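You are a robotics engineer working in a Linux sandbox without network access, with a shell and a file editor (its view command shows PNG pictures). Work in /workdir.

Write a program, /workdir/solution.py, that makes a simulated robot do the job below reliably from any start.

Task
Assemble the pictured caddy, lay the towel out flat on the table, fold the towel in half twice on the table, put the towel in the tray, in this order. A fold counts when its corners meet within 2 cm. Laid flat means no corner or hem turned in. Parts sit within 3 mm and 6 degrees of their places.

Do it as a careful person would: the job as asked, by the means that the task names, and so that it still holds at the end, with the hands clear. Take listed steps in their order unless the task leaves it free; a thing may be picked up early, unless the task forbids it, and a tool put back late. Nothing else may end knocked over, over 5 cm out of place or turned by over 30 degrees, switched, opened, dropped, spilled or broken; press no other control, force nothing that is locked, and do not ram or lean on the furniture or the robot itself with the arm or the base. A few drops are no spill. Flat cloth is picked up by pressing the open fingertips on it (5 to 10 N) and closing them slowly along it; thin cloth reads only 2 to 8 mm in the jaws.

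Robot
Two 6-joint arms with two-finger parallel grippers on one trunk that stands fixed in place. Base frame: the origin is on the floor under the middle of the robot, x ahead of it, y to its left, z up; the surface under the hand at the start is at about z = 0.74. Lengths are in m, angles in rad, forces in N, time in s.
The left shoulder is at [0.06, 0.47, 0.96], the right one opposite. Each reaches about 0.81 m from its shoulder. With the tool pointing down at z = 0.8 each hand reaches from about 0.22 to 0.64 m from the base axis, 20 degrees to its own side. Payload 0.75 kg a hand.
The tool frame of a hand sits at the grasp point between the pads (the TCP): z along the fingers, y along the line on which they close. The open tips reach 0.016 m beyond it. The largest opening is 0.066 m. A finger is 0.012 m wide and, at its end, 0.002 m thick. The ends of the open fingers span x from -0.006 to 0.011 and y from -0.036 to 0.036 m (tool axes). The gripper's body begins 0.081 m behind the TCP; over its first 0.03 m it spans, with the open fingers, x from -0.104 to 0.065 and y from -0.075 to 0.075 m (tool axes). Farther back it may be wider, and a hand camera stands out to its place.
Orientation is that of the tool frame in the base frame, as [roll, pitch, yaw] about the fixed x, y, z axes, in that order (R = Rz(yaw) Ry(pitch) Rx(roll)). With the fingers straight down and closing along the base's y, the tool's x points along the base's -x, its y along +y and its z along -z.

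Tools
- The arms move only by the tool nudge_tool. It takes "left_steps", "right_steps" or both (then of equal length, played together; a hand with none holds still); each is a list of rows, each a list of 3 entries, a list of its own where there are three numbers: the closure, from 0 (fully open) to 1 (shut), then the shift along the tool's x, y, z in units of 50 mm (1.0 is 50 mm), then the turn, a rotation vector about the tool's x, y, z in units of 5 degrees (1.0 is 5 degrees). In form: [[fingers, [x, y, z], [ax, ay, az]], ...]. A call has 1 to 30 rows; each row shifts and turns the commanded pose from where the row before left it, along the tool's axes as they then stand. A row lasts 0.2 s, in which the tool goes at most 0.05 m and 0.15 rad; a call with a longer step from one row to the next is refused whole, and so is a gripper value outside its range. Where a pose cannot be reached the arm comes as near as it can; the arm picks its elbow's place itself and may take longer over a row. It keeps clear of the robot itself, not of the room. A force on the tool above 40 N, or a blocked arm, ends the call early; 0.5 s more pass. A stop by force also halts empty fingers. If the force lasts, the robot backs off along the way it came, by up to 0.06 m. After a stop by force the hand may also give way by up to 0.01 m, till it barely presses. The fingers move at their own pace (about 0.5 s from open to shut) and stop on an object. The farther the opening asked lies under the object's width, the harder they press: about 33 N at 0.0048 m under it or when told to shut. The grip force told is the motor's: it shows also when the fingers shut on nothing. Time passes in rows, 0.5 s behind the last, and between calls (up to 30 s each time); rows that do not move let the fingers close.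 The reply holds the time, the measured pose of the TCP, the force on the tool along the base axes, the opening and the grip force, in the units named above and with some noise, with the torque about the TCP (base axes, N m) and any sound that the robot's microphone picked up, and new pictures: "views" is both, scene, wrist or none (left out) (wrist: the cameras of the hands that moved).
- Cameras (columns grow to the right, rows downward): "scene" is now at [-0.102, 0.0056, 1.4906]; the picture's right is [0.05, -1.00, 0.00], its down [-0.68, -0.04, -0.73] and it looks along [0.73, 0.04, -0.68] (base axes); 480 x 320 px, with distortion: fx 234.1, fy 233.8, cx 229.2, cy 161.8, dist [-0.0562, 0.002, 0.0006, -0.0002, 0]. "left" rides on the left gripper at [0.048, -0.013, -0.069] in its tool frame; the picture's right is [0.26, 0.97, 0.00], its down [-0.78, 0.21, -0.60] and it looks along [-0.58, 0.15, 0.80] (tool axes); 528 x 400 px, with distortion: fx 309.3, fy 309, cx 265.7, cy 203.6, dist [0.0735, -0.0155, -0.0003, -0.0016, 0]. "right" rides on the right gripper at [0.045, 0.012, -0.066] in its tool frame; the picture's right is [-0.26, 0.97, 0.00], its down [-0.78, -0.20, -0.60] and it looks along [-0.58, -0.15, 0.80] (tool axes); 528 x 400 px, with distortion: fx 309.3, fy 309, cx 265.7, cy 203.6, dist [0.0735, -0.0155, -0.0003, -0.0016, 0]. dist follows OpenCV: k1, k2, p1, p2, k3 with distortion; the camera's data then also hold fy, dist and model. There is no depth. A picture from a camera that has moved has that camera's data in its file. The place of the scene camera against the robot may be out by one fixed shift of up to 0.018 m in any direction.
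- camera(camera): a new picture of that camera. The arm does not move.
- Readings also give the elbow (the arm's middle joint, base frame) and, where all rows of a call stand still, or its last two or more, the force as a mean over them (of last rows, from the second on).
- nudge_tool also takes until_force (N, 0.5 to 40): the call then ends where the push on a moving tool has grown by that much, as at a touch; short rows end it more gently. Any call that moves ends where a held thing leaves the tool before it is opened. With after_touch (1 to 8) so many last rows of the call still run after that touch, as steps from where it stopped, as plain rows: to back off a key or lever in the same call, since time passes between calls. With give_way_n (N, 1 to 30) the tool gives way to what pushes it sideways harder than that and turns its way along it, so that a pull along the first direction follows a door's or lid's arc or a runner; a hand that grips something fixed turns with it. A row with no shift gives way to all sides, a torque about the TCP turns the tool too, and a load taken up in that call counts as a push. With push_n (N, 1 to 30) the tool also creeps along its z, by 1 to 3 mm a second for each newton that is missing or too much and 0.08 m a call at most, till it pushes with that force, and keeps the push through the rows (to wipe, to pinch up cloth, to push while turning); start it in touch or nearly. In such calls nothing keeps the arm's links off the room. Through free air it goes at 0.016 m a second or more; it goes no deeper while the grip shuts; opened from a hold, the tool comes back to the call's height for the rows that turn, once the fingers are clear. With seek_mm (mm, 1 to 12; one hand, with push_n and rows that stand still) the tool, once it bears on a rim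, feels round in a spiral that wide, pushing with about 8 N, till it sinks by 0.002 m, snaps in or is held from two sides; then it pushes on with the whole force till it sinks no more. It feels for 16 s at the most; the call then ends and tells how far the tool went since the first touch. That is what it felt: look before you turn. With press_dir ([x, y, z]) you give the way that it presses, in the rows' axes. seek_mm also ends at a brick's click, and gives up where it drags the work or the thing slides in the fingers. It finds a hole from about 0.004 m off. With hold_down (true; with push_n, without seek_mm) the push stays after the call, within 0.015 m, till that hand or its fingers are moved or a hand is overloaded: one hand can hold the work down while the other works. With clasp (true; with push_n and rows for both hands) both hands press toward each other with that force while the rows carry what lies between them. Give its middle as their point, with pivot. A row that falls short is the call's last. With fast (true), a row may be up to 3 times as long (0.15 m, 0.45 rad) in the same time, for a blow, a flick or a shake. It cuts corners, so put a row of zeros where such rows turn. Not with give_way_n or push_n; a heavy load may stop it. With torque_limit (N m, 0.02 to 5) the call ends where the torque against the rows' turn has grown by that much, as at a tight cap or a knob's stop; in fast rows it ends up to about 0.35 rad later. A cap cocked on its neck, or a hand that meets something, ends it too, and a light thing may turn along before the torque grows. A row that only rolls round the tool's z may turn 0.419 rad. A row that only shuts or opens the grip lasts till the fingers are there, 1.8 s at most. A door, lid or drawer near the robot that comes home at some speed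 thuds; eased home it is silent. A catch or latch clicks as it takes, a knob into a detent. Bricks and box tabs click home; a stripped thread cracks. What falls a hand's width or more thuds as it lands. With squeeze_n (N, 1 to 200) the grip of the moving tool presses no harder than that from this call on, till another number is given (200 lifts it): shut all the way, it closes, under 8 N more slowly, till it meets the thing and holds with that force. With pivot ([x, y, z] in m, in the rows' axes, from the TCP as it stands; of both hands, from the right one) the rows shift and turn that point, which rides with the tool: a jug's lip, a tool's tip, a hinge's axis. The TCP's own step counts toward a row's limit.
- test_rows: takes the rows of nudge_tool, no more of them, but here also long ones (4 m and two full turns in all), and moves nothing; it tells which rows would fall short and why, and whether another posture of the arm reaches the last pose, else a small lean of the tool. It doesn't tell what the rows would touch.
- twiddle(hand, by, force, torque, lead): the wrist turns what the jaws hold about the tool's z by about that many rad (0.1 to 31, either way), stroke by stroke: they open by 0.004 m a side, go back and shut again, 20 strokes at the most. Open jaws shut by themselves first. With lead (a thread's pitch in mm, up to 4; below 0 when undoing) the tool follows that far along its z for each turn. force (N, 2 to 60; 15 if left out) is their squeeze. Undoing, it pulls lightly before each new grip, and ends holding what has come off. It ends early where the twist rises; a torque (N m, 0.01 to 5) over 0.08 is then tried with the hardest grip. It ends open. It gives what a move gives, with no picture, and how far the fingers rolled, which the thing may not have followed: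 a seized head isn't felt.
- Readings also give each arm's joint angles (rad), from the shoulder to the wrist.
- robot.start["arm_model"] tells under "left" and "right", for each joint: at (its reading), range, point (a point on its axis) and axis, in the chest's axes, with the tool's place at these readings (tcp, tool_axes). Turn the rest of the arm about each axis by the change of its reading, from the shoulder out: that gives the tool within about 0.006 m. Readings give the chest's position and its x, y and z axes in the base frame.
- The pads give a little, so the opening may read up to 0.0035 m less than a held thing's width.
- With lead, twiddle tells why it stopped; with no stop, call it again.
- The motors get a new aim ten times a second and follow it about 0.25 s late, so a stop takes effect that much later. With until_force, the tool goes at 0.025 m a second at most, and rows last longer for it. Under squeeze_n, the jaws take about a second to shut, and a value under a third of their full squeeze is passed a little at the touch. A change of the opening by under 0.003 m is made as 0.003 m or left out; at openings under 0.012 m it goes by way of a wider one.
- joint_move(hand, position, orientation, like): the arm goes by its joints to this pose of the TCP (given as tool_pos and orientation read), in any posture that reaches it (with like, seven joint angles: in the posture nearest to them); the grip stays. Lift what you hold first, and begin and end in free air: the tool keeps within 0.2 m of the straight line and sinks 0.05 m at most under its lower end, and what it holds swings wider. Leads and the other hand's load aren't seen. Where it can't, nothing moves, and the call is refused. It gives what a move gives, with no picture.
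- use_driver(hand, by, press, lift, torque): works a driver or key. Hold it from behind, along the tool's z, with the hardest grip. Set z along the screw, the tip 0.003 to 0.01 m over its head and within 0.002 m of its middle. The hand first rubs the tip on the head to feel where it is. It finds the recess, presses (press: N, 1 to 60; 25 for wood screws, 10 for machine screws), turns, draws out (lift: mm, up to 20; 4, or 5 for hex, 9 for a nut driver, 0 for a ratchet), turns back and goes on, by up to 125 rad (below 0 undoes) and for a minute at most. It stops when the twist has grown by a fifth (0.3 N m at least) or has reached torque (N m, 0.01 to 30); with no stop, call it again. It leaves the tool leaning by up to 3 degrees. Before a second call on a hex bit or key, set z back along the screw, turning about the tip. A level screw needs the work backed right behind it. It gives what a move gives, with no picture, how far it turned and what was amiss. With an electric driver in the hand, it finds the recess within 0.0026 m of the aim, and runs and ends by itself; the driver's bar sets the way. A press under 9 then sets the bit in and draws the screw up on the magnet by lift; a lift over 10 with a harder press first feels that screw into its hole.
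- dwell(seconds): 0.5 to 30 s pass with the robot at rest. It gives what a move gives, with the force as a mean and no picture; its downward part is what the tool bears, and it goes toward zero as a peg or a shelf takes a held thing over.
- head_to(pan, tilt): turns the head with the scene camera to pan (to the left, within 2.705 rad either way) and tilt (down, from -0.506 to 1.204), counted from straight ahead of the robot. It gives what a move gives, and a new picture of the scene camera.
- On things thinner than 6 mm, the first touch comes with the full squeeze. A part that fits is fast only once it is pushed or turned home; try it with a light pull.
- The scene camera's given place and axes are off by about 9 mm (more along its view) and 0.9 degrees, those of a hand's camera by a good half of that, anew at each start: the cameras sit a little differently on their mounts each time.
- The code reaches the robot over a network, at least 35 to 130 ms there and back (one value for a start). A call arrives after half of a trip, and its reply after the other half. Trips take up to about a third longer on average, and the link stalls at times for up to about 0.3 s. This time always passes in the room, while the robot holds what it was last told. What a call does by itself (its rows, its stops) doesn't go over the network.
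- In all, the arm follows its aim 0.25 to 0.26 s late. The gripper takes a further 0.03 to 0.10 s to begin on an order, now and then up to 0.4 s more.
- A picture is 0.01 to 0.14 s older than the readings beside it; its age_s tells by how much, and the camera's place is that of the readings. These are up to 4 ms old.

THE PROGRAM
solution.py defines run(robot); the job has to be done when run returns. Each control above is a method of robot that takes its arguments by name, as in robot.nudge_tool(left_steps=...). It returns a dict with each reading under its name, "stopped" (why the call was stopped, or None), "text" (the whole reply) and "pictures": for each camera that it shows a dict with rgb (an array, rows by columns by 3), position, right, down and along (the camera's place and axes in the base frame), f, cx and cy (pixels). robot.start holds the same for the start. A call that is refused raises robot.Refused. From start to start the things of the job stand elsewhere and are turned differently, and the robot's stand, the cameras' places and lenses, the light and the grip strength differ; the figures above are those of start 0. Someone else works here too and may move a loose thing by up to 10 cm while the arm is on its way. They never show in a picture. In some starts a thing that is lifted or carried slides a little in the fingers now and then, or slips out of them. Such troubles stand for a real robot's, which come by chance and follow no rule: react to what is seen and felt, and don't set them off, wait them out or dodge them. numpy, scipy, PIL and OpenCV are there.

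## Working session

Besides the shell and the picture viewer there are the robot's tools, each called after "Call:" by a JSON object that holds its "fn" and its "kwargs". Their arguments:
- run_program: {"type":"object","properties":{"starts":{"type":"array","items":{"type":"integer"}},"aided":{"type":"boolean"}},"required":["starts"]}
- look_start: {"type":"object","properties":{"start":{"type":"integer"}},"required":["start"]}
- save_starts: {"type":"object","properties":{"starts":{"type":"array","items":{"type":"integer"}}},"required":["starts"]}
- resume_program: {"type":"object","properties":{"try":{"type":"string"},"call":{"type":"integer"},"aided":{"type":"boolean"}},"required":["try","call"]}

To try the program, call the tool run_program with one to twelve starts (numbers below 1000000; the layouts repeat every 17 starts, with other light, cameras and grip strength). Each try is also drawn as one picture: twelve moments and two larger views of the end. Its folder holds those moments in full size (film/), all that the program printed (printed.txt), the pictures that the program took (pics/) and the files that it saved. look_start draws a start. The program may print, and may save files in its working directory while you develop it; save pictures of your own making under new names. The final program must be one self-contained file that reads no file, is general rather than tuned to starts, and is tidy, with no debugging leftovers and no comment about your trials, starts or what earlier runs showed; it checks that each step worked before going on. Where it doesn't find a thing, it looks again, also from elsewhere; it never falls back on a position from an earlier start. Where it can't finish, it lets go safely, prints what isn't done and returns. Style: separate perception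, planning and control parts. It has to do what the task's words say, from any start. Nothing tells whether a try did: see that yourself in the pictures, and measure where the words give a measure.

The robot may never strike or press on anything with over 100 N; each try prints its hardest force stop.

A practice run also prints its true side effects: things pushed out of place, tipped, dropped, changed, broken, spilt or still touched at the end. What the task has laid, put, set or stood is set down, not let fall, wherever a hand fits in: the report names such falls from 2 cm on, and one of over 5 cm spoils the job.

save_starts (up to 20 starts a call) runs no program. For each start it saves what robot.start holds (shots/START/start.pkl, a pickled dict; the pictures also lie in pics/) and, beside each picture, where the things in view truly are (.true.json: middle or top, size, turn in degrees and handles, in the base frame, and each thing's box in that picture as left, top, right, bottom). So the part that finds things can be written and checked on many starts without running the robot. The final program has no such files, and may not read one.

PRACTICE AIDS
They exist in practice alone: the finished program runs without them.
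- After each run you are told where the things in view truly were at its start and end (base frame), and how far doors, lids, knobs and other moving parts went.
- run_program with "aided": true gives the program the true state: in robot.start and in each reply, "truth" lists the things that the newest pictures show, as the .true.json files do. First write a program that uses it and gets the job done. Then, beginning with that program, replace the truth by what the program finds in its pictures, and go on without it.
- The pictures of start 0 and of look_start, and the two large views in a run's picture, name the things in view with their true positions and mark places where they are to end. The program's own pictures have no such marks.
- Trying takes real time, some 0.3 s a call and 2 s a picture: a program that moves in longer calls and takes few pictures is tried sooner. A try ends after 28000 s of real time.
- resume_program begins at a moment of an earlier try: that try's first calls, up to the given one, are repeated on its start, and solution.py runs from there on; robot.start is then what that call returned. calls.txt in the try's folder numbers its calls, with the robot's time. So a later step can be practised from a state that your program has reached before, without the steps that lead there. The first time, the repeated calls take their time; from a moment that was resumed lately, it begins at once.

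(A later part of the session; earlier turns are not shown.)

View /workdir/view/a.png

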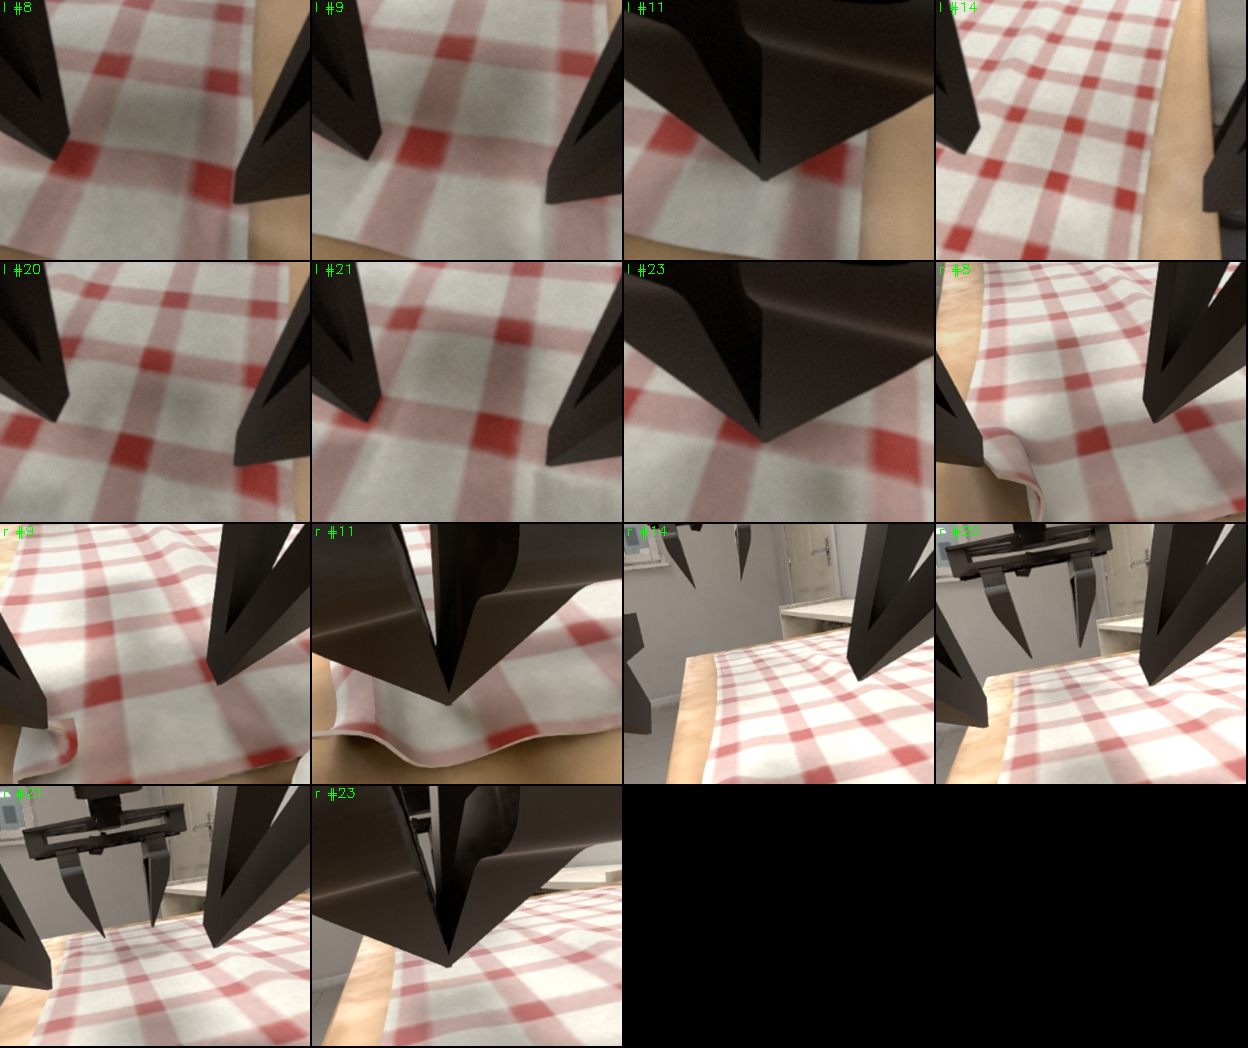

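```bash
cd /workdir; wc -l src/*; cat src/54_towel*
```

```text
    30 src/00_head.py
   170 src/10_geometry.py
   419 src/20_fit.py
   146 src/22_things.py
   144 src/23_parts.py
   259 src/24_cloth.py
   171 src/30_planning.py
    31 src/32_lane.py
   148 src/34_grasps.py
   253 src/40_control.py
   128 src/42_cloth.py
    91 src/50_task.py
   267 src/52_caddy.py
   547 src/54_towel.py
    27 src/60_run.py
  2831 total
# ======================================================================================
# The task: the towel
# ======================================================================================

ATTEMPTS = 5   # the most times that the towel is laid flat
ROUNDS = 30    # and the most moves that are spent on it each time
CREEP = 1.09   # how much farther than the cloth the fingers go that slide it
HANG = 0.31    # how far the towel hangs down from a long hem
BITES = (WIDE_BITE, WIDE_BITE, SMALL_BITE, PLEAT)  # for one layer, in the order in which they are tried

# The yaws of the left and the right hand on a hem, by the way that their cameras face. A hand is
# slimmer on its camera's side: it can lean farther that way, and come nearer to the other hand.
OUTWARD, RIGHTWARD, LEFTWARD = (-np.pi / 2, np.pi / 2), (np.pi / 2, np.pi / 2), (-np.pi / 2, -np.pi / 2)


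def apart(span, facing):
    """How far each hand leans away from the other if their fingers are this near to each other."""
    lean = float(np.clip(10 * (0.195 - span), 0, 0.55))
    return lean * (facing == LEFTWARD), lean * (facing == RIGHTWARD)


class TowelHands:
    """The ways in which the two hands look at the towel, take it, carry it and let it go."""

    def __init__(self, place):
        self.place, self.rig = place, place.rig
        self.arms = self.left, self.right = place.rig.left, place.rig.right
        self.lane = Lane(place.near_edge, place.left_edge, place.tray)
        self.facing = OUTWARD

    @property
    def span(self):
        return length(self.left.tips - self.right.tips)

    def outline(self):
        return Outline([self.rig.look()], self.lane.chart, self.place)

    def survey(self):
        """Takes the arms out of the way and looks at the towel and the tray."""
        self.place.rest(*self.arms)
        view = self.rig.look()
        self.place.follow_tray(view)
        self.lane = Lane(self.place.near_edge, self.place.left_edge, self.place.tray)
        return Outline([view], self.lane.chart, self.place)

    def close_up(self, view, place):
        return Outline([view], Chart(place - 0.12, place + 0.12, 0.001), self.place)

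    def look_closely(self, poses):
        """Outlines that some hands see from just behind their poses."""
        motions = [arm.plan().swing(backed_off(arm.model, tool, 0.12), 0.25, opening=OPENING) for arm, tool in poses.items()]
        return [self.close_up(view, fingertips(tool)) for view, tool in zip(self.rig.play(*motions, look=True), poses.values())]

    def look_down(self, arm, places):
        """Close views of some places on the table."""
        views = []
        for place in places:
            joints = viewing(arm.model, arm.camera.pose(), point(place, TABLE), arm.joints)
            views += self.rig.play(arm.plan().swing(joints, 0.25, opening=OPENING), look=True)
        return views

    def edge_pinch(self, arm, outline, lines, bite, **limits):
        """The pose for a bite at the cloth's edge on one of some lines (cost, place on the cloth, heading into it)."""
        options = []
        for cost, inner, axis in lines:
            for more, way in swerves(axis, 0.6):
                fingers = outline.border(inner, way) + np.outer([bite.outer, bite.outer + bite.opening], heading(way)[:2])
                if self.place.bare(fingers, 0.018).all():
                    options.append((cost + more, fingers.mean(0), way))
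        return pinch_pose(arm.model, options, TABLE + 0.0007, bite.tilt, bite.sweep, **limits)

    def tip_pinch(self, arm, tip, outline, bite=WIDE_BITE):
        """The pose for a bite at a flank of a tip, rather at the one that leads to what the other hand
        holds. A corner itself would keep the crease."""
        other, lines = self.arms[1 - self.arms.index(arm)], []
        for flank in tip.flanks:
            inward = bearing(flank) + np.pi / 2 * np.sign(wrap(tip.inward - bearing(flank)))
            cost = -other.holds * flank @ unit(other.tips[:2] - tip.place)
            lines.append((cost, tip.place + 0.04 * flank + 0.017 * heading(inward)[:2], inward))
        return self.edge_pinch(arm, outline, lines, bite)

    def take_tip(self, arm, tip, outline):
        """Pinches up a tip of the towel."""
        for bite in BITES:
            outline, = self.look_closely({arm: self.tip_pinch(arm, tip, outline)})
            tip = outline.tip_toward(tip.inward + np.pi, tip.place, 0.05)
            pinch(self.rig, {arm: self.tip_pinch(arm, tip, outline, bite)}, bite)
            if arm.holds:
                return
        raise Failure("a tip of the towel could not be pinched up")

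    def side_pinch(self, arm, outline, corners, bite):
        """The pose for a bite at this arm's end of the side between a left and a right corner."""
        index, yaw = self.arms.index(arm), bearing(corners[0] - corners[1]) - np.pi / 2
        inner = corners[index] + 0.017 * heading(yaw)[:2] + bite.insets[index] * unit(corners[1 - index] - corners[index])
        lean = apart(length(corners[0] - corners[1]) - sum(bite.insets) + 0.008, self.facing)[index]
        return self.edge_pinch(arm, outline, [(0, inner, yaw)], bite, like=yaw + self.facing[index], least_lean=lean or -0.75)

    def slide_corner(self, arm, corner):
        """Slides the near corner that an arm cannot take toward a place where it can."""
        ahead, across = self.lane.local(corner)
        widest, inward = (self.lane.width - 0.035, -0.035) if arm is self.left else (max(across - 0.03, 0.0), 0.035)
        shift = np.clip([np.clip(ahead, 0.045, 0.07) - ahead, np.clip(across, 0.0, widest) - across], -0.07, 0.07)
        path = [self.lane.at(*([ahead + 0.035, across + inward] + share * shift), 0.003) for share in np.linspace(0, 1, 5)]
        drag(self.rig, {self.left: path}, {self.left: pointing_down(-0.6)})

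    def near_side(self, outline, bite):
        """The near corners of the towel, once both can be taken, and the outline that shows them."""
        for _ in range(4):
            corners = Hem(outline, self.lane.yaw).corners
            awkward = [(arm, corner) for arm, corner in zip(self.arms, corners)
                       if self.lane.local(corner)[0] < 0.014 or not feasible(self.side_pinch, arm, outline, corners, bite)]
            if not awkward:
                return corners, outline
            self.slide_corner(*awkward[0])
            outline = self.survey()
        raise Failure("the towel's near side did not come within reach")

    def take_side(self, outline, bites, facing=OUTWARD):
        """Pinches up the near side of the towel at both its corners, trying the bites in turn.
        Returns where the corners lay, and how much cloth each hand has taken."""
        self.facing, taken = facing, np.zeros(2)
        corners, outline = self.near_side(outline, bites[0])
        outlines, yaw = dict.fromkeys(self.arms, outline), bearing(corners[0] - corners[1]) - np.pi / 2
        for bite in bites:
            arms = [arm for arm in self.arms if not arm.holds]
            outlines.update(zip(arms, self.look_closely({arm: self.side_pinch(arm, outlines[arm], corners, bite) for arm in arms})))
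            for index in map(self.arms.index, arms):
                corners[index] = outlines[self.arms[index]].corner(corners[index], yaw + np.pi, yaw + np.pi * (0.5 - index))
                taken[index] = bite.flap
            pinch(self.rig, {arm: self.side_pinch(arm, outlines[arm], corners, bite) for arm in arms}, bite)
            missed = [arm for arm in arms if arm.width < bite.thinnest or bite.sweep and left_out(arm.look(), self.place)]
            if not missed:
                return corners, taken
            smooth_out(self.rig, missed, -heading(yaw)) if any(arm.holds for arm in missed) else release(self.rig, missed)
        raise Failure("a side of the towel could not be pinched up")

    def along(self, stations, middle, span):
        """Places for both hands at stations (ahead, height) of the lane."""
        return [[self.lane.at(ahead, middle + side * span / 2, height) for side in (1, -1)] for ahead, height in stations]

    def landing(self, pair):
        """The rotations with which the hands set a side down on a pair of places, with level fingertips."""
        yaws, rotations = bearing(pair[0] - pair[1]) - np.pi / 2 + np.array(self.facing), {}
        for arm, place, yaw, lean in zip(self.arms, pair, yaws, apart(self.span, self.facing)):
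            ways = [(cost, place, way) for cost, way in swerves(yaw + np.pi / 2, 0.7)]
            rotations[arm] = pinch_pose(arm.model, ways, place[2], like=yaw, least_lean=lean or -0.75)[:3, :3]
        return rotations

    def carry_both(self, pairs, speed=0.15, given=None, **options):
        """Carries a side of the towel through pairs of places for the left and the right hand. The
        hands' rotations at some of them may be given, by their index."""
        routes, rotations = dict(zip(self.arms, zip(*pairs))), {}
        for arm, facing, lean in zip(self.arms, self.facing, apart(self.span, self.facing)):
            yaws = [bearing(a - b) - np.pi / 2 + facing for a, b in pairs]
            rotations[arm] = [pointing_down(yaw, lean, yaw) for yaw in yaws]
            for index, both in (given or {}).items():
                rotations[arm][index] = both[arm]
        return carry(self.rig, routes, speed, rotations, **options)

    def set_down(self, pairs, speed, outward):
        """Carries a side of the towel down to the last pair of places and leaves it there."""
        self.carry_both(pairs, speed, {-1: self.landing(pairs[-1])})
        smooth_out(self.rig, self.arms, outward)

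    def leaning(self, pair):
        """The rotations with which the hands reach a pair of places."""
        yaw = bearing(pair[0] - pair[1]) - np.pi / 2
        return {arm: arm.model.tool(arm.plan().reach(place, pointing_down(yaw + facing)))[:3, :3]
                for arm, place, facing in zip(self.arms, pair, self.facing)}

    def farthest(self, across, height):
        """How far ahead in the lane the right hand gets."""
        rotation = pointing_down(self.lane.yaw + np.pi / 2)
        for ahead in np.arange(0.34, 0.1, -0.005):
            joints = reaching(self.right.model, self.lane.at(ahead, across, height), rotation)
            if joints is not None and stretch(joints) < 0.593:
                return ahead
        return 0.1

    def lay_down(self, arm):
        """Trails what hangs from one hand onto the lane, so that its tail lies near the robot."""
        stations = ((0.07, 0.2, 0.47), (0.36, 0.26, 0.03)) if arm is self.left else ((0.06, 0.03, 0.55), (0.08, 0.09, 0.05))
        carry(self.rig, {arm: [point(arm.tips, TABLE + stations[0][2])] + [self.lane.at(*station) for station in stations]})
        release(self.rig, [arm], OPENING)

    def withdraw(self, arms):
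        """Opens some hands where they are and takes them away."""
        for arm in arms:
            with contextlib.suppress(Failure):
                release(self.rig, [arm], OPENING)
        with contextlib.suppress(Failure):
            self.place.rest(*arms)

    def let_go(self):
        """Lowers whatever the hands hold onto the free table and takes them away."""
        aloft = [arm for arm in self.arms if arm.holds and arm.tips[2] > TABLE + 0.05]
        self.withdraw([arm for arm in self.arms if arm not in aloft and (arm.opening < OPENING or arm.tips[2] < TABLE + 0.1)])
        with contextlib.suppress(Failure):
            if len(aloft) == 2:
                self.carry_both(self.along([(0.08, 0.36), (0.2, 0.04)], min(self.span / 2 + 0.02, 0.22), min(self.span, 0.4)))
            elif aloft:
                self.lay_down(aloft[0])
        self.withdraw([arm for arm in aloft if arm.opening < OPENING])


class Spreading(TowelHands):
    """Takes the towel from a heap to lying flat, with a long hem near the robot."""

    def fetch(self, outline):
        """Pinches the towel up wherever a hand gets at it, and lays it down in the lane."""
        places = outline.chart.xy[shrunk(outline.mask, 9)][::20]
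        places = places[self.place.bare(places, 0.04) | self.place.in_tray(places, 0.04)]
        for arm in self.arms:
            for place in sorted(places, key=lambda place: length(place - arm.model.shoulder[:2, 3]))[:12]:
                ways = [(0, place, way) for way in (0, np.pi / 2)]
                if feasible(pinch_pose, arm.model, ways, level := TABLE + 0.001 + 0.004 * self.place.in_tray(place)):
                    tool = pinch_pose(arm.model, ways, level)
                    self.rig.play(arm.plan().goto(shifted(tool, 0.04 * UP)))
                    pinch(self.rig, {arm: tool}, PLEAT)
                    return self.lay_down(arm)
        raise Failure("the towel is out of reach")

    def free_corner(self, outline):
        """The tip that looks most like a corner of the towel, and the outline that shows it. If
        the towel is spread out, its near corners are the ones to trust."""
        middle, views = point(outline.contour.mean(0), TABLE), [self.rig.look()]
        with contextlib.suppress(Failure):
            views += self.place.survey(self.left, [middle], middle + [-0.1, -0.05, 0.36], middle + [0.03, 0.08, 0.42], 2)
        outline, spread = Outline(views, self.lane.chart, self.place), outline.area > 0.55 * TOWEL_LENGTH * TOWEL_WIDTH
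        tips = sorted(outline.tips(0.04, 2.6), key=lambda tip: abs(tip.angle - np.pi / 2) + 150 * tip.roughness
                      - 15 * length(tip.place - middle[:2]) + 6 * spread * tip.place[0])
        for tip in tips:
            if feasible(self.tip_pinch, self.left, tip, outline):
                return tip, outline
        raise Failure("the towel shows no tip to take it by")

    def trail(self, start, run):
        """Hangs the towel from the left hand and trails it over the table from a place. Returns its
        tail and the outline that shows it."""
        arm, way = self.left, heading(0.25)
        rotation = pointing_down(bearing(way) - np.pi / 2)
        carry(self.rig, {arm: [arm.tips + 0.12 * UP]}, 0.2, {arm: [arm.tool[:3, :3]]})
        self.rig.play(arm.plan().swing(arm.plan().reach(self.lane.at(0.1, 0.2, 0.58), rotation), 0.25).wait(2))
        carry(self.rig, {arm: [start + 0.58 * UP]}, 0.12, {arm: [rotation]})
        carry(self.rig, {arm: [start + ahead * way + height * UP for ahead, height in ((0.04, 0.54), (0.19, 0.42), (run, 0.35))]})
        outline = self.outline()
        return outline.tip_toward(bearing(-way)), outline

    def take_tail(self):
        """Takes the tail of the towel with the right hand, unless it hangs too short for the left
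< truncated lines 269-314 >
...= [tip for tip in sharp + blunt if np.cos(tip.inward - self.lane.yaw) > 0.4
                 and self.lane.local(tip.place)[0] < hands[0] - 0.07 and abs(self.lane.local(tip.place)[1] - hands[1]) < 0.21]
        peaks = sorted(sorted(peaks, key=lambda tip: tip.place[0])[:2], key=lambda tip: -tip.place[1])
        if not peaks:
            raise Failure("the towel did not open along its diagonal")
        return peaks[0 if len(peaks) == 1 or uppermost_peak(outline, *peaks) else 1]

    def take_long_hem(self):
        """From the diagonal to a long hem: the hand that is nearer to the upper peak lets go and takes that."""
        self.facing = OUTWARD
        self.carry_both([[self.lane.at(0.2, 0.33, 0.4), self.lane.at(0.06, -0.01, 0.26)]], 0.2)
        middle = np.clip(0.25 - self.lane.frame[1, 3], 0.15, 0.2)
        for shift in (0.0, 0.04):
            outline = self.lay_diagonal(middle - shift)
            hem = Hem(outline, self.lane.yaw)
            if hem.length > 0.42 and self.lane.local(hem.corners.mean(0))[0] < 0.13:
                return
            peak = self.upper_peak(outline)
            arm = min(self.arms, key=lambda arm: length(arm.tips[:2] - peak.place))
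            if feasible(self.tip_pinch, arm, peak, outline):
                ahead, across = self.lane.local(arm.tips)
                carry(self.rig, {arm: [self.lane.at(ahead - 0.04, np.clip(across, 0.0, 0.41), 0.03)]})
                release(self.rig, [arm])
                return self.take_tip(arm, peak, outline)
        raise Failure("the towel's upper peak did not come within reach")

    def hang(self):
        """Lifts the towel by the hem that is held and parts the hands till that is taut. Returns
        the span at which to carry it."""
        span = min(self.span, 0.38)
        above = self.along([(0.12, HANG + 0.04)], TOWEL_LENGTH / 2, span)[0]
        lifted = [point(arm.tips + 0.3 * (place - arm.tips), TABLE + 0.16) for arm, place in zip(self.arms, above)]
        self.carry_both([lifted, above], 0.2)
        widest = self.lane.at(0.12, TOWEL_LENGTH / 2 - span / 2 + TOWEL_LENGTH - 0.03, HANG + 0.04)
        with contextlib.suppress(Stopped):
            carry(self.rig, {self.left: [widest]}, 0.025, {self.left: [self.left.tool[:3, :3]]}, until_force=12)
        return max(span, self.span - 0.006)

    def turn_hem_in(self, span):
        """Lays the hanging towel down so that its free hem lies near the robot."""
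        middle = TOWEL_LENGTH / 2
        far = min(0.26, self.farthest(middle - span / 2, 0.05))
        self.carry_both(self.along([(0.04, HANG + 0.06)], middle, span), 0.2)
        self.carry_both(self.along([(0.05, HANG + 0.01), (0.13, 0.25), (far, 0.14), (far, 0.05)], middle, span))
        release(self.rig, self.arms)

    def fling_flat(self, span):
        """Swings the hanging towel out, lands its free hem far away and draws it flat toward the robot."""
        middle, height = TOWEL_LENGTH / 2, HANG + 0.03
        end = min(0.325, *(self.farthest(middle - span / 2, height + rise) for rise in (0.03, -0.17)))
        stroke = self.along([(end - 0.23, height), (end - 0.13, height)] + [(end, height + rise) for rise in (0, 0.03, -0.05, -0.17)], middle, span)
        leaning = {0: self.leaning(stroke[1])}
        self.carry_both(stroke[:1], 0.12, leaning)
        self.carry_both(stroke, given=leaning, rows=(4, 1, 1, 1, 1, 1), fast=True)
        self.set_down(self.along([(0.095, 0.035), (0.07, 0.005)], middle, span), 0.17, -heading(self.lane.yaw))

    def lay_flat(self, anew=False):
        """Works on the towel till it lies flat; returns its outline. A fling smooths all but the hem
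        that is held, so a faulty near hem is first turned away from the robot."""
        moves, mishaps = [], 0
        for _ in range(ROUNDS):
            try:
                outline = self.survey()
                if outline.area > 0.9 * TOWEL_LENGTH * TOWEL_WIDTH and Sheet(outline).flat:
                    return outline
                hem = Hem(outline, self.lane.yaw)
                spread = outline.area > (0.33 if hem.neat else 0.45) * TOWEL_LENGTH * TOWEL_WIDTH and 0.36 < hem.length < 0.51
                if mishaps % 4 == 3 or self.place.in_tray(outline.contour).mean() > 0.3:
                    self.fetch(outline)
                elif anew or not spread or mishaps > 1 or moves.count("turn") == 3 or len(moves) == 7:
                    anew, moves = False, []
                    self.take_diagonal(*self.free_corner(outline))
                    self.take_long_hem()
                    self.turn_hem_in(self.hang())
                else:
                    moves.append("fling" if hem.neat and moves[-2:] != ["fling"] * 2 else "turn")
                    self.take_side(outline, BITES)
                    self.fling_flat(self.hang()) if moves[-1] == "fling" else self.turn_hem_in(self.hang())
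                mishaps = 0
            except Failure as failure:
                report(failure)
                self.let_go()
                mishaps += 1
        raise Failure("the towel could not be laid flat")


class Folding(TowelHands):
    """Folds the flat towel twice and puts it in the tray."""

    def fold(self, outline, half, bites, facing, level):
        """Lays the near side on the far one. Lifting the near side first draws the far one to where
        the right hand reaches it."""
        corners, taken = self.take_side(outline, bites, facing)
        tips, width = np.array([arm.tips[:2] for arm in self.arms]), length(corners[0] - corners[1])
        insets = (tips - corners) @ unit(corners[0] - corners[1])
        middle, span = self.lane.local(tips.mean(0))[1], self.span - 0.002
        far = min(0.035 + half, self.farthest(middle - span / 2 + 0.01, 0.007))
        hands, lift = far - half - 0.02, 1.4 * half - taken.mean()
        self.carry_both(self.along([(hands, 0.4 * lift)], middle, span))
        for _ in range(4):
            self.carry_both(self.along([(hands, lift), (hands, half - 0.04), (far - 0.12, 0.075)], middle, span))
            views = self.carry_both(self.along([(far - 0.085, 0.04)], middle, span), 0.12, look=True)
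            guesses = np.array(self.along([(far, 0)], middle - insets.mean(), width)[0])[:, :2]
            if pairs := self.fold_end(views, guesses, insets, taken, level):
                return self.set_down(pairs, 0.1, unit(np.cross(pairs[-1][0] - pairs[-1][1], UP)))
            lift, middle = lift + 0.02, max(middle - 0.015, width / 2 - 0.015)
        raise Failure("the towel's far side did not come within reach")

    def fold_end(self, views, guesses, insets, taken, level):
        """The last pairs of places of a fold, from what the hands see ahead of them; None if they are not within reach."""
        outlines = []
        for view, arm in zip(views, self.arms):
            with contextlib.suppress(Failure):
                outlines.append(Outline([view], Chart(arm.tips + [0.025, -0.16, 0], arm.tips + [0.17, 0.16, 0], 0.001), self.place))
        with contextlib.suppress(Failure):
            goals = far_corners(outlines, guesses, self.lane.yaw)
            across = unit(goals[0] - goals[1])
            ahead = np.array([across[1], -across[0]])
            goals += np.outer(insets, across) - np.outer(taken, ahead)
            pairs = [[point(goal - back * ahead, level + height) for goal in goals] for back, height in ((0.025, 0.025), (0.0, 0.005))]
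            if self.landing(pairs[-1]) and self.landing(np.add(pairs[-1], point(0.6 * WIPE * ahead, 0))):
                return pairs
        return None

    def fold_sheet(self, sheet):
        self.fold(sheet.outline, TOWEL_WIDTH / 2, (SMALL_BITE, WIDE_BITE, WIDE_BITE), OUTWARD, TABLE + 0.002)

    def fold_strip(self, sheet):
        self.fold(sheet.outline, TOWEL_LENGTH / 2, [TWO_EDGES] * 3, RIGHTWARD, TABLE + 0.005)

    def turn_round(self, sheet, spots, goal, angle, rotations):
        """Turns the towel on the table by an angle, with the hands pressed on two spots of it, counted
        from its middle along and across its longer sides. The right hand goes straight to its goal."""
        start = point(sheet.corners.mean(0), TABLE) + rot_z(sheet.axis) @ point(spots[1], 0)
        shares = np.linspace(0, 1, 6 + round(12 * abs(angle)))
        rights = [start + share * (goal - start) + 0.004 * UP for share in shares]
        levers = [rot_z(sheet.axis + share * angle) @ point(np.subtract(*spots), 0) for share in shares]
        drag(self.rig, {self.left: np.add(rights, levers), self.right: rights}, dict(zip(self.arms, rotations)))

    def turn_strip(self, sheet):
        """Turns the once folded towel lengthwise. It ends as far ahead as the left hand can take
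        its far end, and as far left as the right hand can fold it."""
        border = next((across for across in np.arange(0.16, 0.0, -0.01) if self.farthest(across + 0.04, 0.007) > 0.255), 0.0)
        spots, rotation = ([0.155, 0.025], [-0.19, -0.035]), pointing_down(-0.6)
        for _ in range(3):
            angle = CREEP * (self.lane.yaw - sheet.axis)
            for ahead in np.arange(0.09, 0.04, -0.005):
                goal = self.lane.at(ahead, border + 0.047)
                joints = reaching(self.left.model, goal + rot_z(sheet.axis + angle) @ point(np.subtract(*spots), 0), rotation)
                if joints is not None and stretch(joints) < 0.59:
                    break
            self.turn_round(sheet, spots, goal, angle, (rotation, pointing_down(1.3)))
            sheet = Sheet(self.survey())
            near = np.array([self.lane.local(corner) for corner in sheet.corners[:2]])
            if sheet.outline.area < 0.42 * TOWEL_LENGTH * TOWEL_WIDTH:
                raise Failure("the folded towel has crumpled")
            if abs(sheet.axis - self.lane.yaw) < 0.11 and near[:, 0].min() > 0.016 and abs(near[1, 1] - border) < 0.03:
                break
        return sheet

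    def turn_packet(self, sheet):
        """Turns the twice folded towel so that its open long side lies near the robot."""
        goal = self.lane.at(0.075, max(0.1, 0.085 - self.lane.frame[1, 3]))
        angle = self.lane.yaw - np.pi / 2 - 0.08 - sheet.axis
        self.turn_round(sheet, ([-0.08, 0.055], [0.045, -0.055]), goal, angle, (pointing_down(1.3), pointing_down(1.3, 0.5, 1.3)))

    def slide_tray(self, goal):
        """Slides the tray sideways to a place, with the open fingers against its left wall."""
        for _ in range(2):
            tray, shift = self.place.tray, goal - self.place.tray.place
            if abs(shift[1]) < 0.02:
                return
            wall, way = apply(tray.pose(), [0, TRAY_SIZE[1] / 2, 0.012]), unit(shift)
            start, end = wall - 0.022 * way, wall + shift - 0.008 * way
            route = [start + 0.05 * UP, start, end, end - 0.012 * way, end - 0.012 * way + 0.05 * UP]
            rotation = pointing_down(tray.yaw + np.pi / 2)
            self.rig.play(self.right.plan().swing(self.right.plan().reach(route[0], rotation), 0.25, opening=OPENING))
            carry(self.rig, {self.right: route[1:]}, 0.06, {self.right: [rotation] * 4})
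            self.survey()

    def handy_place(self):
        """The nearest place for the tray at which the left hand gets over its right half."""
        self.facing, tray = LEFTWARD, self.place.tray.pose()
        pair = apply(tray, [[-0.112, -0.04, 0.19], [0.088, -0.04, 0.19]])
        shifts = np.outer(np.arange(0, 0.16, 0.01), [-0.1, 1, 0])
        return tray[:3, 3] + next((shift for shift in shifts if self.within_reach(pair + shift)), shifts[-1])

    def put_in_tray(self, sheet):
        """Lifts the folded towel by its open long side, turns it along the tray, swings its closed
        side over to the tray's right wall and lays it down from there."""
        self.take_side(sheet.outline, [FOUR_EDGES] * 3, LEFTWARD)
        tray, span, height = self.place.tray.pose(), self.span - 0.002, TOWEL_WIDTH / 2 + 0.03
        ahead, middle = self.lane.local((self.left.tips + self.right.tips) / 2)
        self.carry_both(self.along([(ahead + 0.025, 0.07), (ahead + 0.08, height)], middle, span), 0.1)

        def over(y, z):
            """Places over the tray, as near to these as both hands get."""
            pairs = ([apply(tray, [side * span / 2 - 0.012, each, z]) for side in (-1, 1)] for each in np.arange(y, y + 0.12, 0.005))
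            if (pair := next(filter(self.within_reach, pairs), None)) is None:
                raise Failure("the tray is out of reach")
            return np.array(pair)

        far = over(-0.05, height)
        start = far + 0.13 * tray[:3, 1]
        self.carry_both(wheeling([arm.tips for arm in self.arms], start))
        leaning = self.leaning((start + far) / 2)
        self.carry_both([start], given={0: leaning})
        self.carry_both([start, far, over(-0.05, height - 0.065), over(0.02, 0.06)], given=dict.fromkeys(range(4), leaning),
                        rows=(3, 1, 1, 2), fast=True)
        self.carry_both([over(0.045, 0.03), over(0.06, 0.012)], 0.1)
        smooth_out(self.rig, self.arms, tray[:3, 1])

    def within_reach(self, pair):
        yaw = bearing(pair[0] - pair[1]) - np.pi / 2
        postures = [reaching(arm.model, place, pointing_down(yaw + facing)) for arm, place, facing in zip(self.arms, pair, self.facing)]
        return all(joints is not None and stretch(joints) < 0.59 and joints[4] > 0.3 for joints in postures)

    def advance(self, sheet, step, size):
        """Makes a step till the towel lies with a new size, as long as it keeps its old one otherwise."""
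        for _ in range(3):
            try:
                step(sheet)
            except Failure as failure:
                report(failure)
                self.let_go()
            before, sheet = sheet, Sheet(self.survey())
            if sheet.measures(*size):
                return sheet
            if not sheet.measures(*before.sides[:2]):
                break
        raise Failure("the towel does not lie as it should")

    def fold_twice(self, outline):
        """Returns the sheet of the folded towel, which lies ready to be lifted."""
        long, short = TOWEL_LENGTH, TOWEL_WIDTH / 2
        sheet = self.turn_strip(self.advance(Sheet(outline), self.fold_sheet, (long, short)))
        return self.advance(self.advance(sheet, self.fold_strip, (short, long / 2)), self.turn_packet, (long / 2, short))

    def stow(self, sheet):
        """Puts the folded towel in the tray, which is slid nearer for that if need be, and back again."""
        home = self.place.tray.place
        try:
            self.slide_tray(self.handy_place())
            self.put_in_tray(sheet)
        except Failure as failure:
            report(failure)
            self.let_go()
        self.survey()
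        self.slide_tray(home)
        if not self.place.in_tray(self.survey().contour, -0.005).all():
            raise Failure("the towel does not lie in the tray")
```

```bash
cd /workdir; cat src/42_cloth* src/60_run*
```

```text
# ======================================================================================
# Control: handling cloth
# ======================================================================================

PINCH_FORCE = 7.0
WIPE = 0.025            # how far the fingers wipe over an edge that they let go of
FRICTION_READING = 4.5  # what the joints' friction adds to the reading of a downward push

# How a pinch at an edge is made: the opening, how far the outer finger stands on the cloth, the tilt that
# lowers that finger, the way that the hand goes as it shuts, the least that the jaws then read, how much
# cloth they get, and how far from the left and the right end of a side the hands take it.
Bite = collections.namedtuple("Bite", "opening outer tilt sweep thinnest flap insets")
SMALL_BITE = Bite(0.03, -0.006, 0.08, 0.0, 0.001, 0.016, (0.03, 0.03))
WIDE_BITE = Bite(0.038, -0.006, 0.06, 0.0, 0.001, 0.022, (0.03, 0.03))
PLEAT = Bite(0.04, 0.012, 0.0, 0.0, 0.001, 0.03, (0.035, 0.035))
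TWO_EDGES = Bite(0.032, -0.006, 0.1, 0.02, 0.0019, 0.024, (0.015, 0.028))
FOUR_EDGES = Bite(0.04, -0.006, 0.15, 0.024, 0.0034, 0.03, (0.017, 0.028))


def press_down(rig, poses, opening, force=PINCH_FORCE):
    """Sets the fingers of some arms down at their poses, till each bears on the table with a force."""
    motions = []
    for arm, tool in poses.items():
        motion = arm.plan().line(shifted(tool, 0.025 * UP), opening=opening).line(shifted(tool, 0.002 * UP), 0.04)
        motions.append(motion.wait(1, press=force + 3).wait(1))
    for _ in range(4):
        rig.play(*motions)
        readings = {motion.arm: motion.arm.read("mean force") for motion in motions}
        missing = {arm: force + FRICTION_READING - push[2] for arm, push in readings.items() if length(push) < 20}
        motions = [arm.plan().wait(1, press=arm.press + 0.7 * lack).wait(1) for arm, lack in missing.items() if lack > 1.5]
        if not motions:
            return


def sweeping(arm, tool, opening, press):
    """A motion that shuts the fingers of a tilted hand so that the higher one stays where it presses
    on the cloth, while the lower one sweeps over the table and turns the edge up against it."""
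    side, tilt = np.sign(tool[2, 1]), abs(tool[2, 1])
    arm.opening = width = arm.width
    start, motion = arm.tool, arm.plan().wait(1, press=press)
    pivot, axis = apply(start, [0, side * width / 2, FINGER_TIP]), unit(np.cross(side * tool[:3, 1], UP))
    rotation = start[:3, :3]
    for gap in np.linspace(width, 0, int(width / 0.004) + 2)[1:]:
        more = tilt * opening * (1 / max(gap, opening / SCOOP) - 1 / max(width, opening / SCOOP))
        steeper, same = (pose(each, pivot - each @ [0, side * gap / 2, FINGER_TIP]) for each in (turn(more * axis) @ start[:3, :3], rotation))
        motion.line(reached := steeper if usable(arm.model, steeper) else same, rows=1, opening=gap)
        rotation = reached[:3, :3]
    return motion


def pinch(rig, poses, bite):
    """Presses the open fingers of some arms down astride an edge of the cloth, shuts them slowly
    and eases off. Cloth that slides on the fingers meanwhile ends a call, which is then taken up again."""
    opening, sweep = bite.opening, bite.sweep
    press_down(rig, poses, opening)
    presses = {arm: arm.press for arm in poses}
    for _ in range(4 if sweep else 0):
        with contextlib.suppress(Stopped):
            if sweeps := [sweeping(arm, tool, opening, presses[arm]) for arm, tool in poses.items() if arm.width > 0.012]:
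                rig.play(*sweeps)
            break
    rig.grip(list(poses), 0.0, 1 if sweep else 4)
    lifted = {arm: shifted(arm.tool, 0.012 * UP) for arm in poses}
    for _ in range(2):
        with contextlib.suppress(Stopped):
            return rig.play(*[arm.plan().wait(1, press=0).line(tool, 0.06) for arm, tool in lifted.items()])


def carry(rig, routes, speed=0.15, rotations=None, rows=None, **options):
    """Takes the fingertips of some arms through their routes' places, in step. `rotations` lists
    for an arm the tool's rotation at each place, and `rows` the length of each leg. Fails if cloth
    is lost on the way."""
    motions, holding = [arm.plan() for arm in routes], [arm for arm in routes if arm.holds]
    for leg, places in enumerate(zip(*routes.values())):
        wanted = [rotations[arm][leg] if rotations else pointing_down(upright_yaw(arm.tool)) for arm in routes]
        seconds = max(max(length(place - fingertips(motion.tool)) / speed, motion.turn_to(place, rotation) / 0.7)
                      for motion, place, rotation in zip(motions, places, wanted))
        for motion, place, rotation in zip(motions, places, wanted):
            motion.carry(place, rows[leg] if rows else int(seconds / ROW_TIME) + 1, rotation)
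    views = rig.play(*motions, **options)
    if not all(arm.holds for arm in holding):
        raise Failure("the towel slipped out of the fingers")
    return views


def release(rig, arms, opening=0.03):
    """Opens the fingers and draws them up."""
    rig.grip(arms, opening, 1)
    shift_hands(rig, arms, 0.06 * UP)


def shift_hands(rig, arms, shift, speed=0.15):
    carry(rig, {arm: [arm.tips + shift] for arm in arms}, speed, {arm: [arm.tool[:3, :3]] for arm in arms})


def wiping(arm, way):
    """A motion that wipes by some way just above what the fingers stand on, and leaves it."""
    end, rotation = arm.tips + way + 0.002 * UP, arm.tool[:3, :3]
    return arm.plan().carry(end, 3, rotation).wait(2).carry(end + 0.05 * UP, 2, rotation)


def smooth_out(rig, arms, outward):
    """Lets go of an edge so that the fingers lay down what has stood up between them."""
    rig.grip(arms, 0.012 + max(arm.width for arm in arms), 1)
    motions = [next((wiping(arm, way * outward) for way in (WIPE, 0.018, 0.01) if feasible(wiping, arm, way * outward)),
                    arm.plan().carry(arm.tips + 0.05 * UP, 2, arm.tool[:3, :3])) for arm in arms]
    with contextlib.suppress(Stopped):
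        rig.play(*motions)
    rig.grip(arms, OPENING, 1)


def drag(rig, paths, rotations):
    """Slides cloth over what it lies on, with the shut fingers of some arms pressed on it.
    The paths list a place for each row."""
    starts = {arm: arm.model.tool(arm.plan().reach(path[0], rotations[arm])) for arm, path in paths.items()}
    rig.play(*[arm.plan().goto(shifted(tool, 0.05 * UP), opening=0.0) for arm, tool in starts.items()])
    press_down(rig, starts, 0.0, 4.0)
    motions = []
    for arm, path in paths.items():
        motion, sunk = arm.plan(), arm.tips[2] - path[0][2]
        for place in path[1:]:
            joints = reaching(arm.model, place + sunk * UP, rotations[arm], motion.steps[-1][0])
            motion.add([motion.steps[-1][0] if joints is None else joints])
        motions.append(motion.wait(1, press=0))
    with contextlib.suppress(Stopped):
        rig.play(*motions)
    release(rig, list(paths), 0.0)
    rig.grip(list(paths), OPENING, 1)
# ======================================================================================
# The whole job
# ======================================================================================

def put_towel_away(place):
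    """Lays the towel flat, folds it and puts it in the tray; starts over if it comes undone."""
    spreading, folding = Spreading(place), Folding(place)
    for attempt in range(ATTEMPTS):
        outline = spreading.lay_flat(anew=attempt > 0)
        try:
            return folding.stow(folding.fold_twice(outline))
        except Failure as failure:
            report(failure)
            folding.let_go()
    raise Failure("the towel could not be folded and put in the tray")


def run(robot):
    place = Workplace(Rig(robot))
    try:
        place.calibrate()
        Assembly(place).assemble()
        put_towel_away(place)
    except Failure as failure:
        print("not done:", failure)
    else:
        print("done")
```

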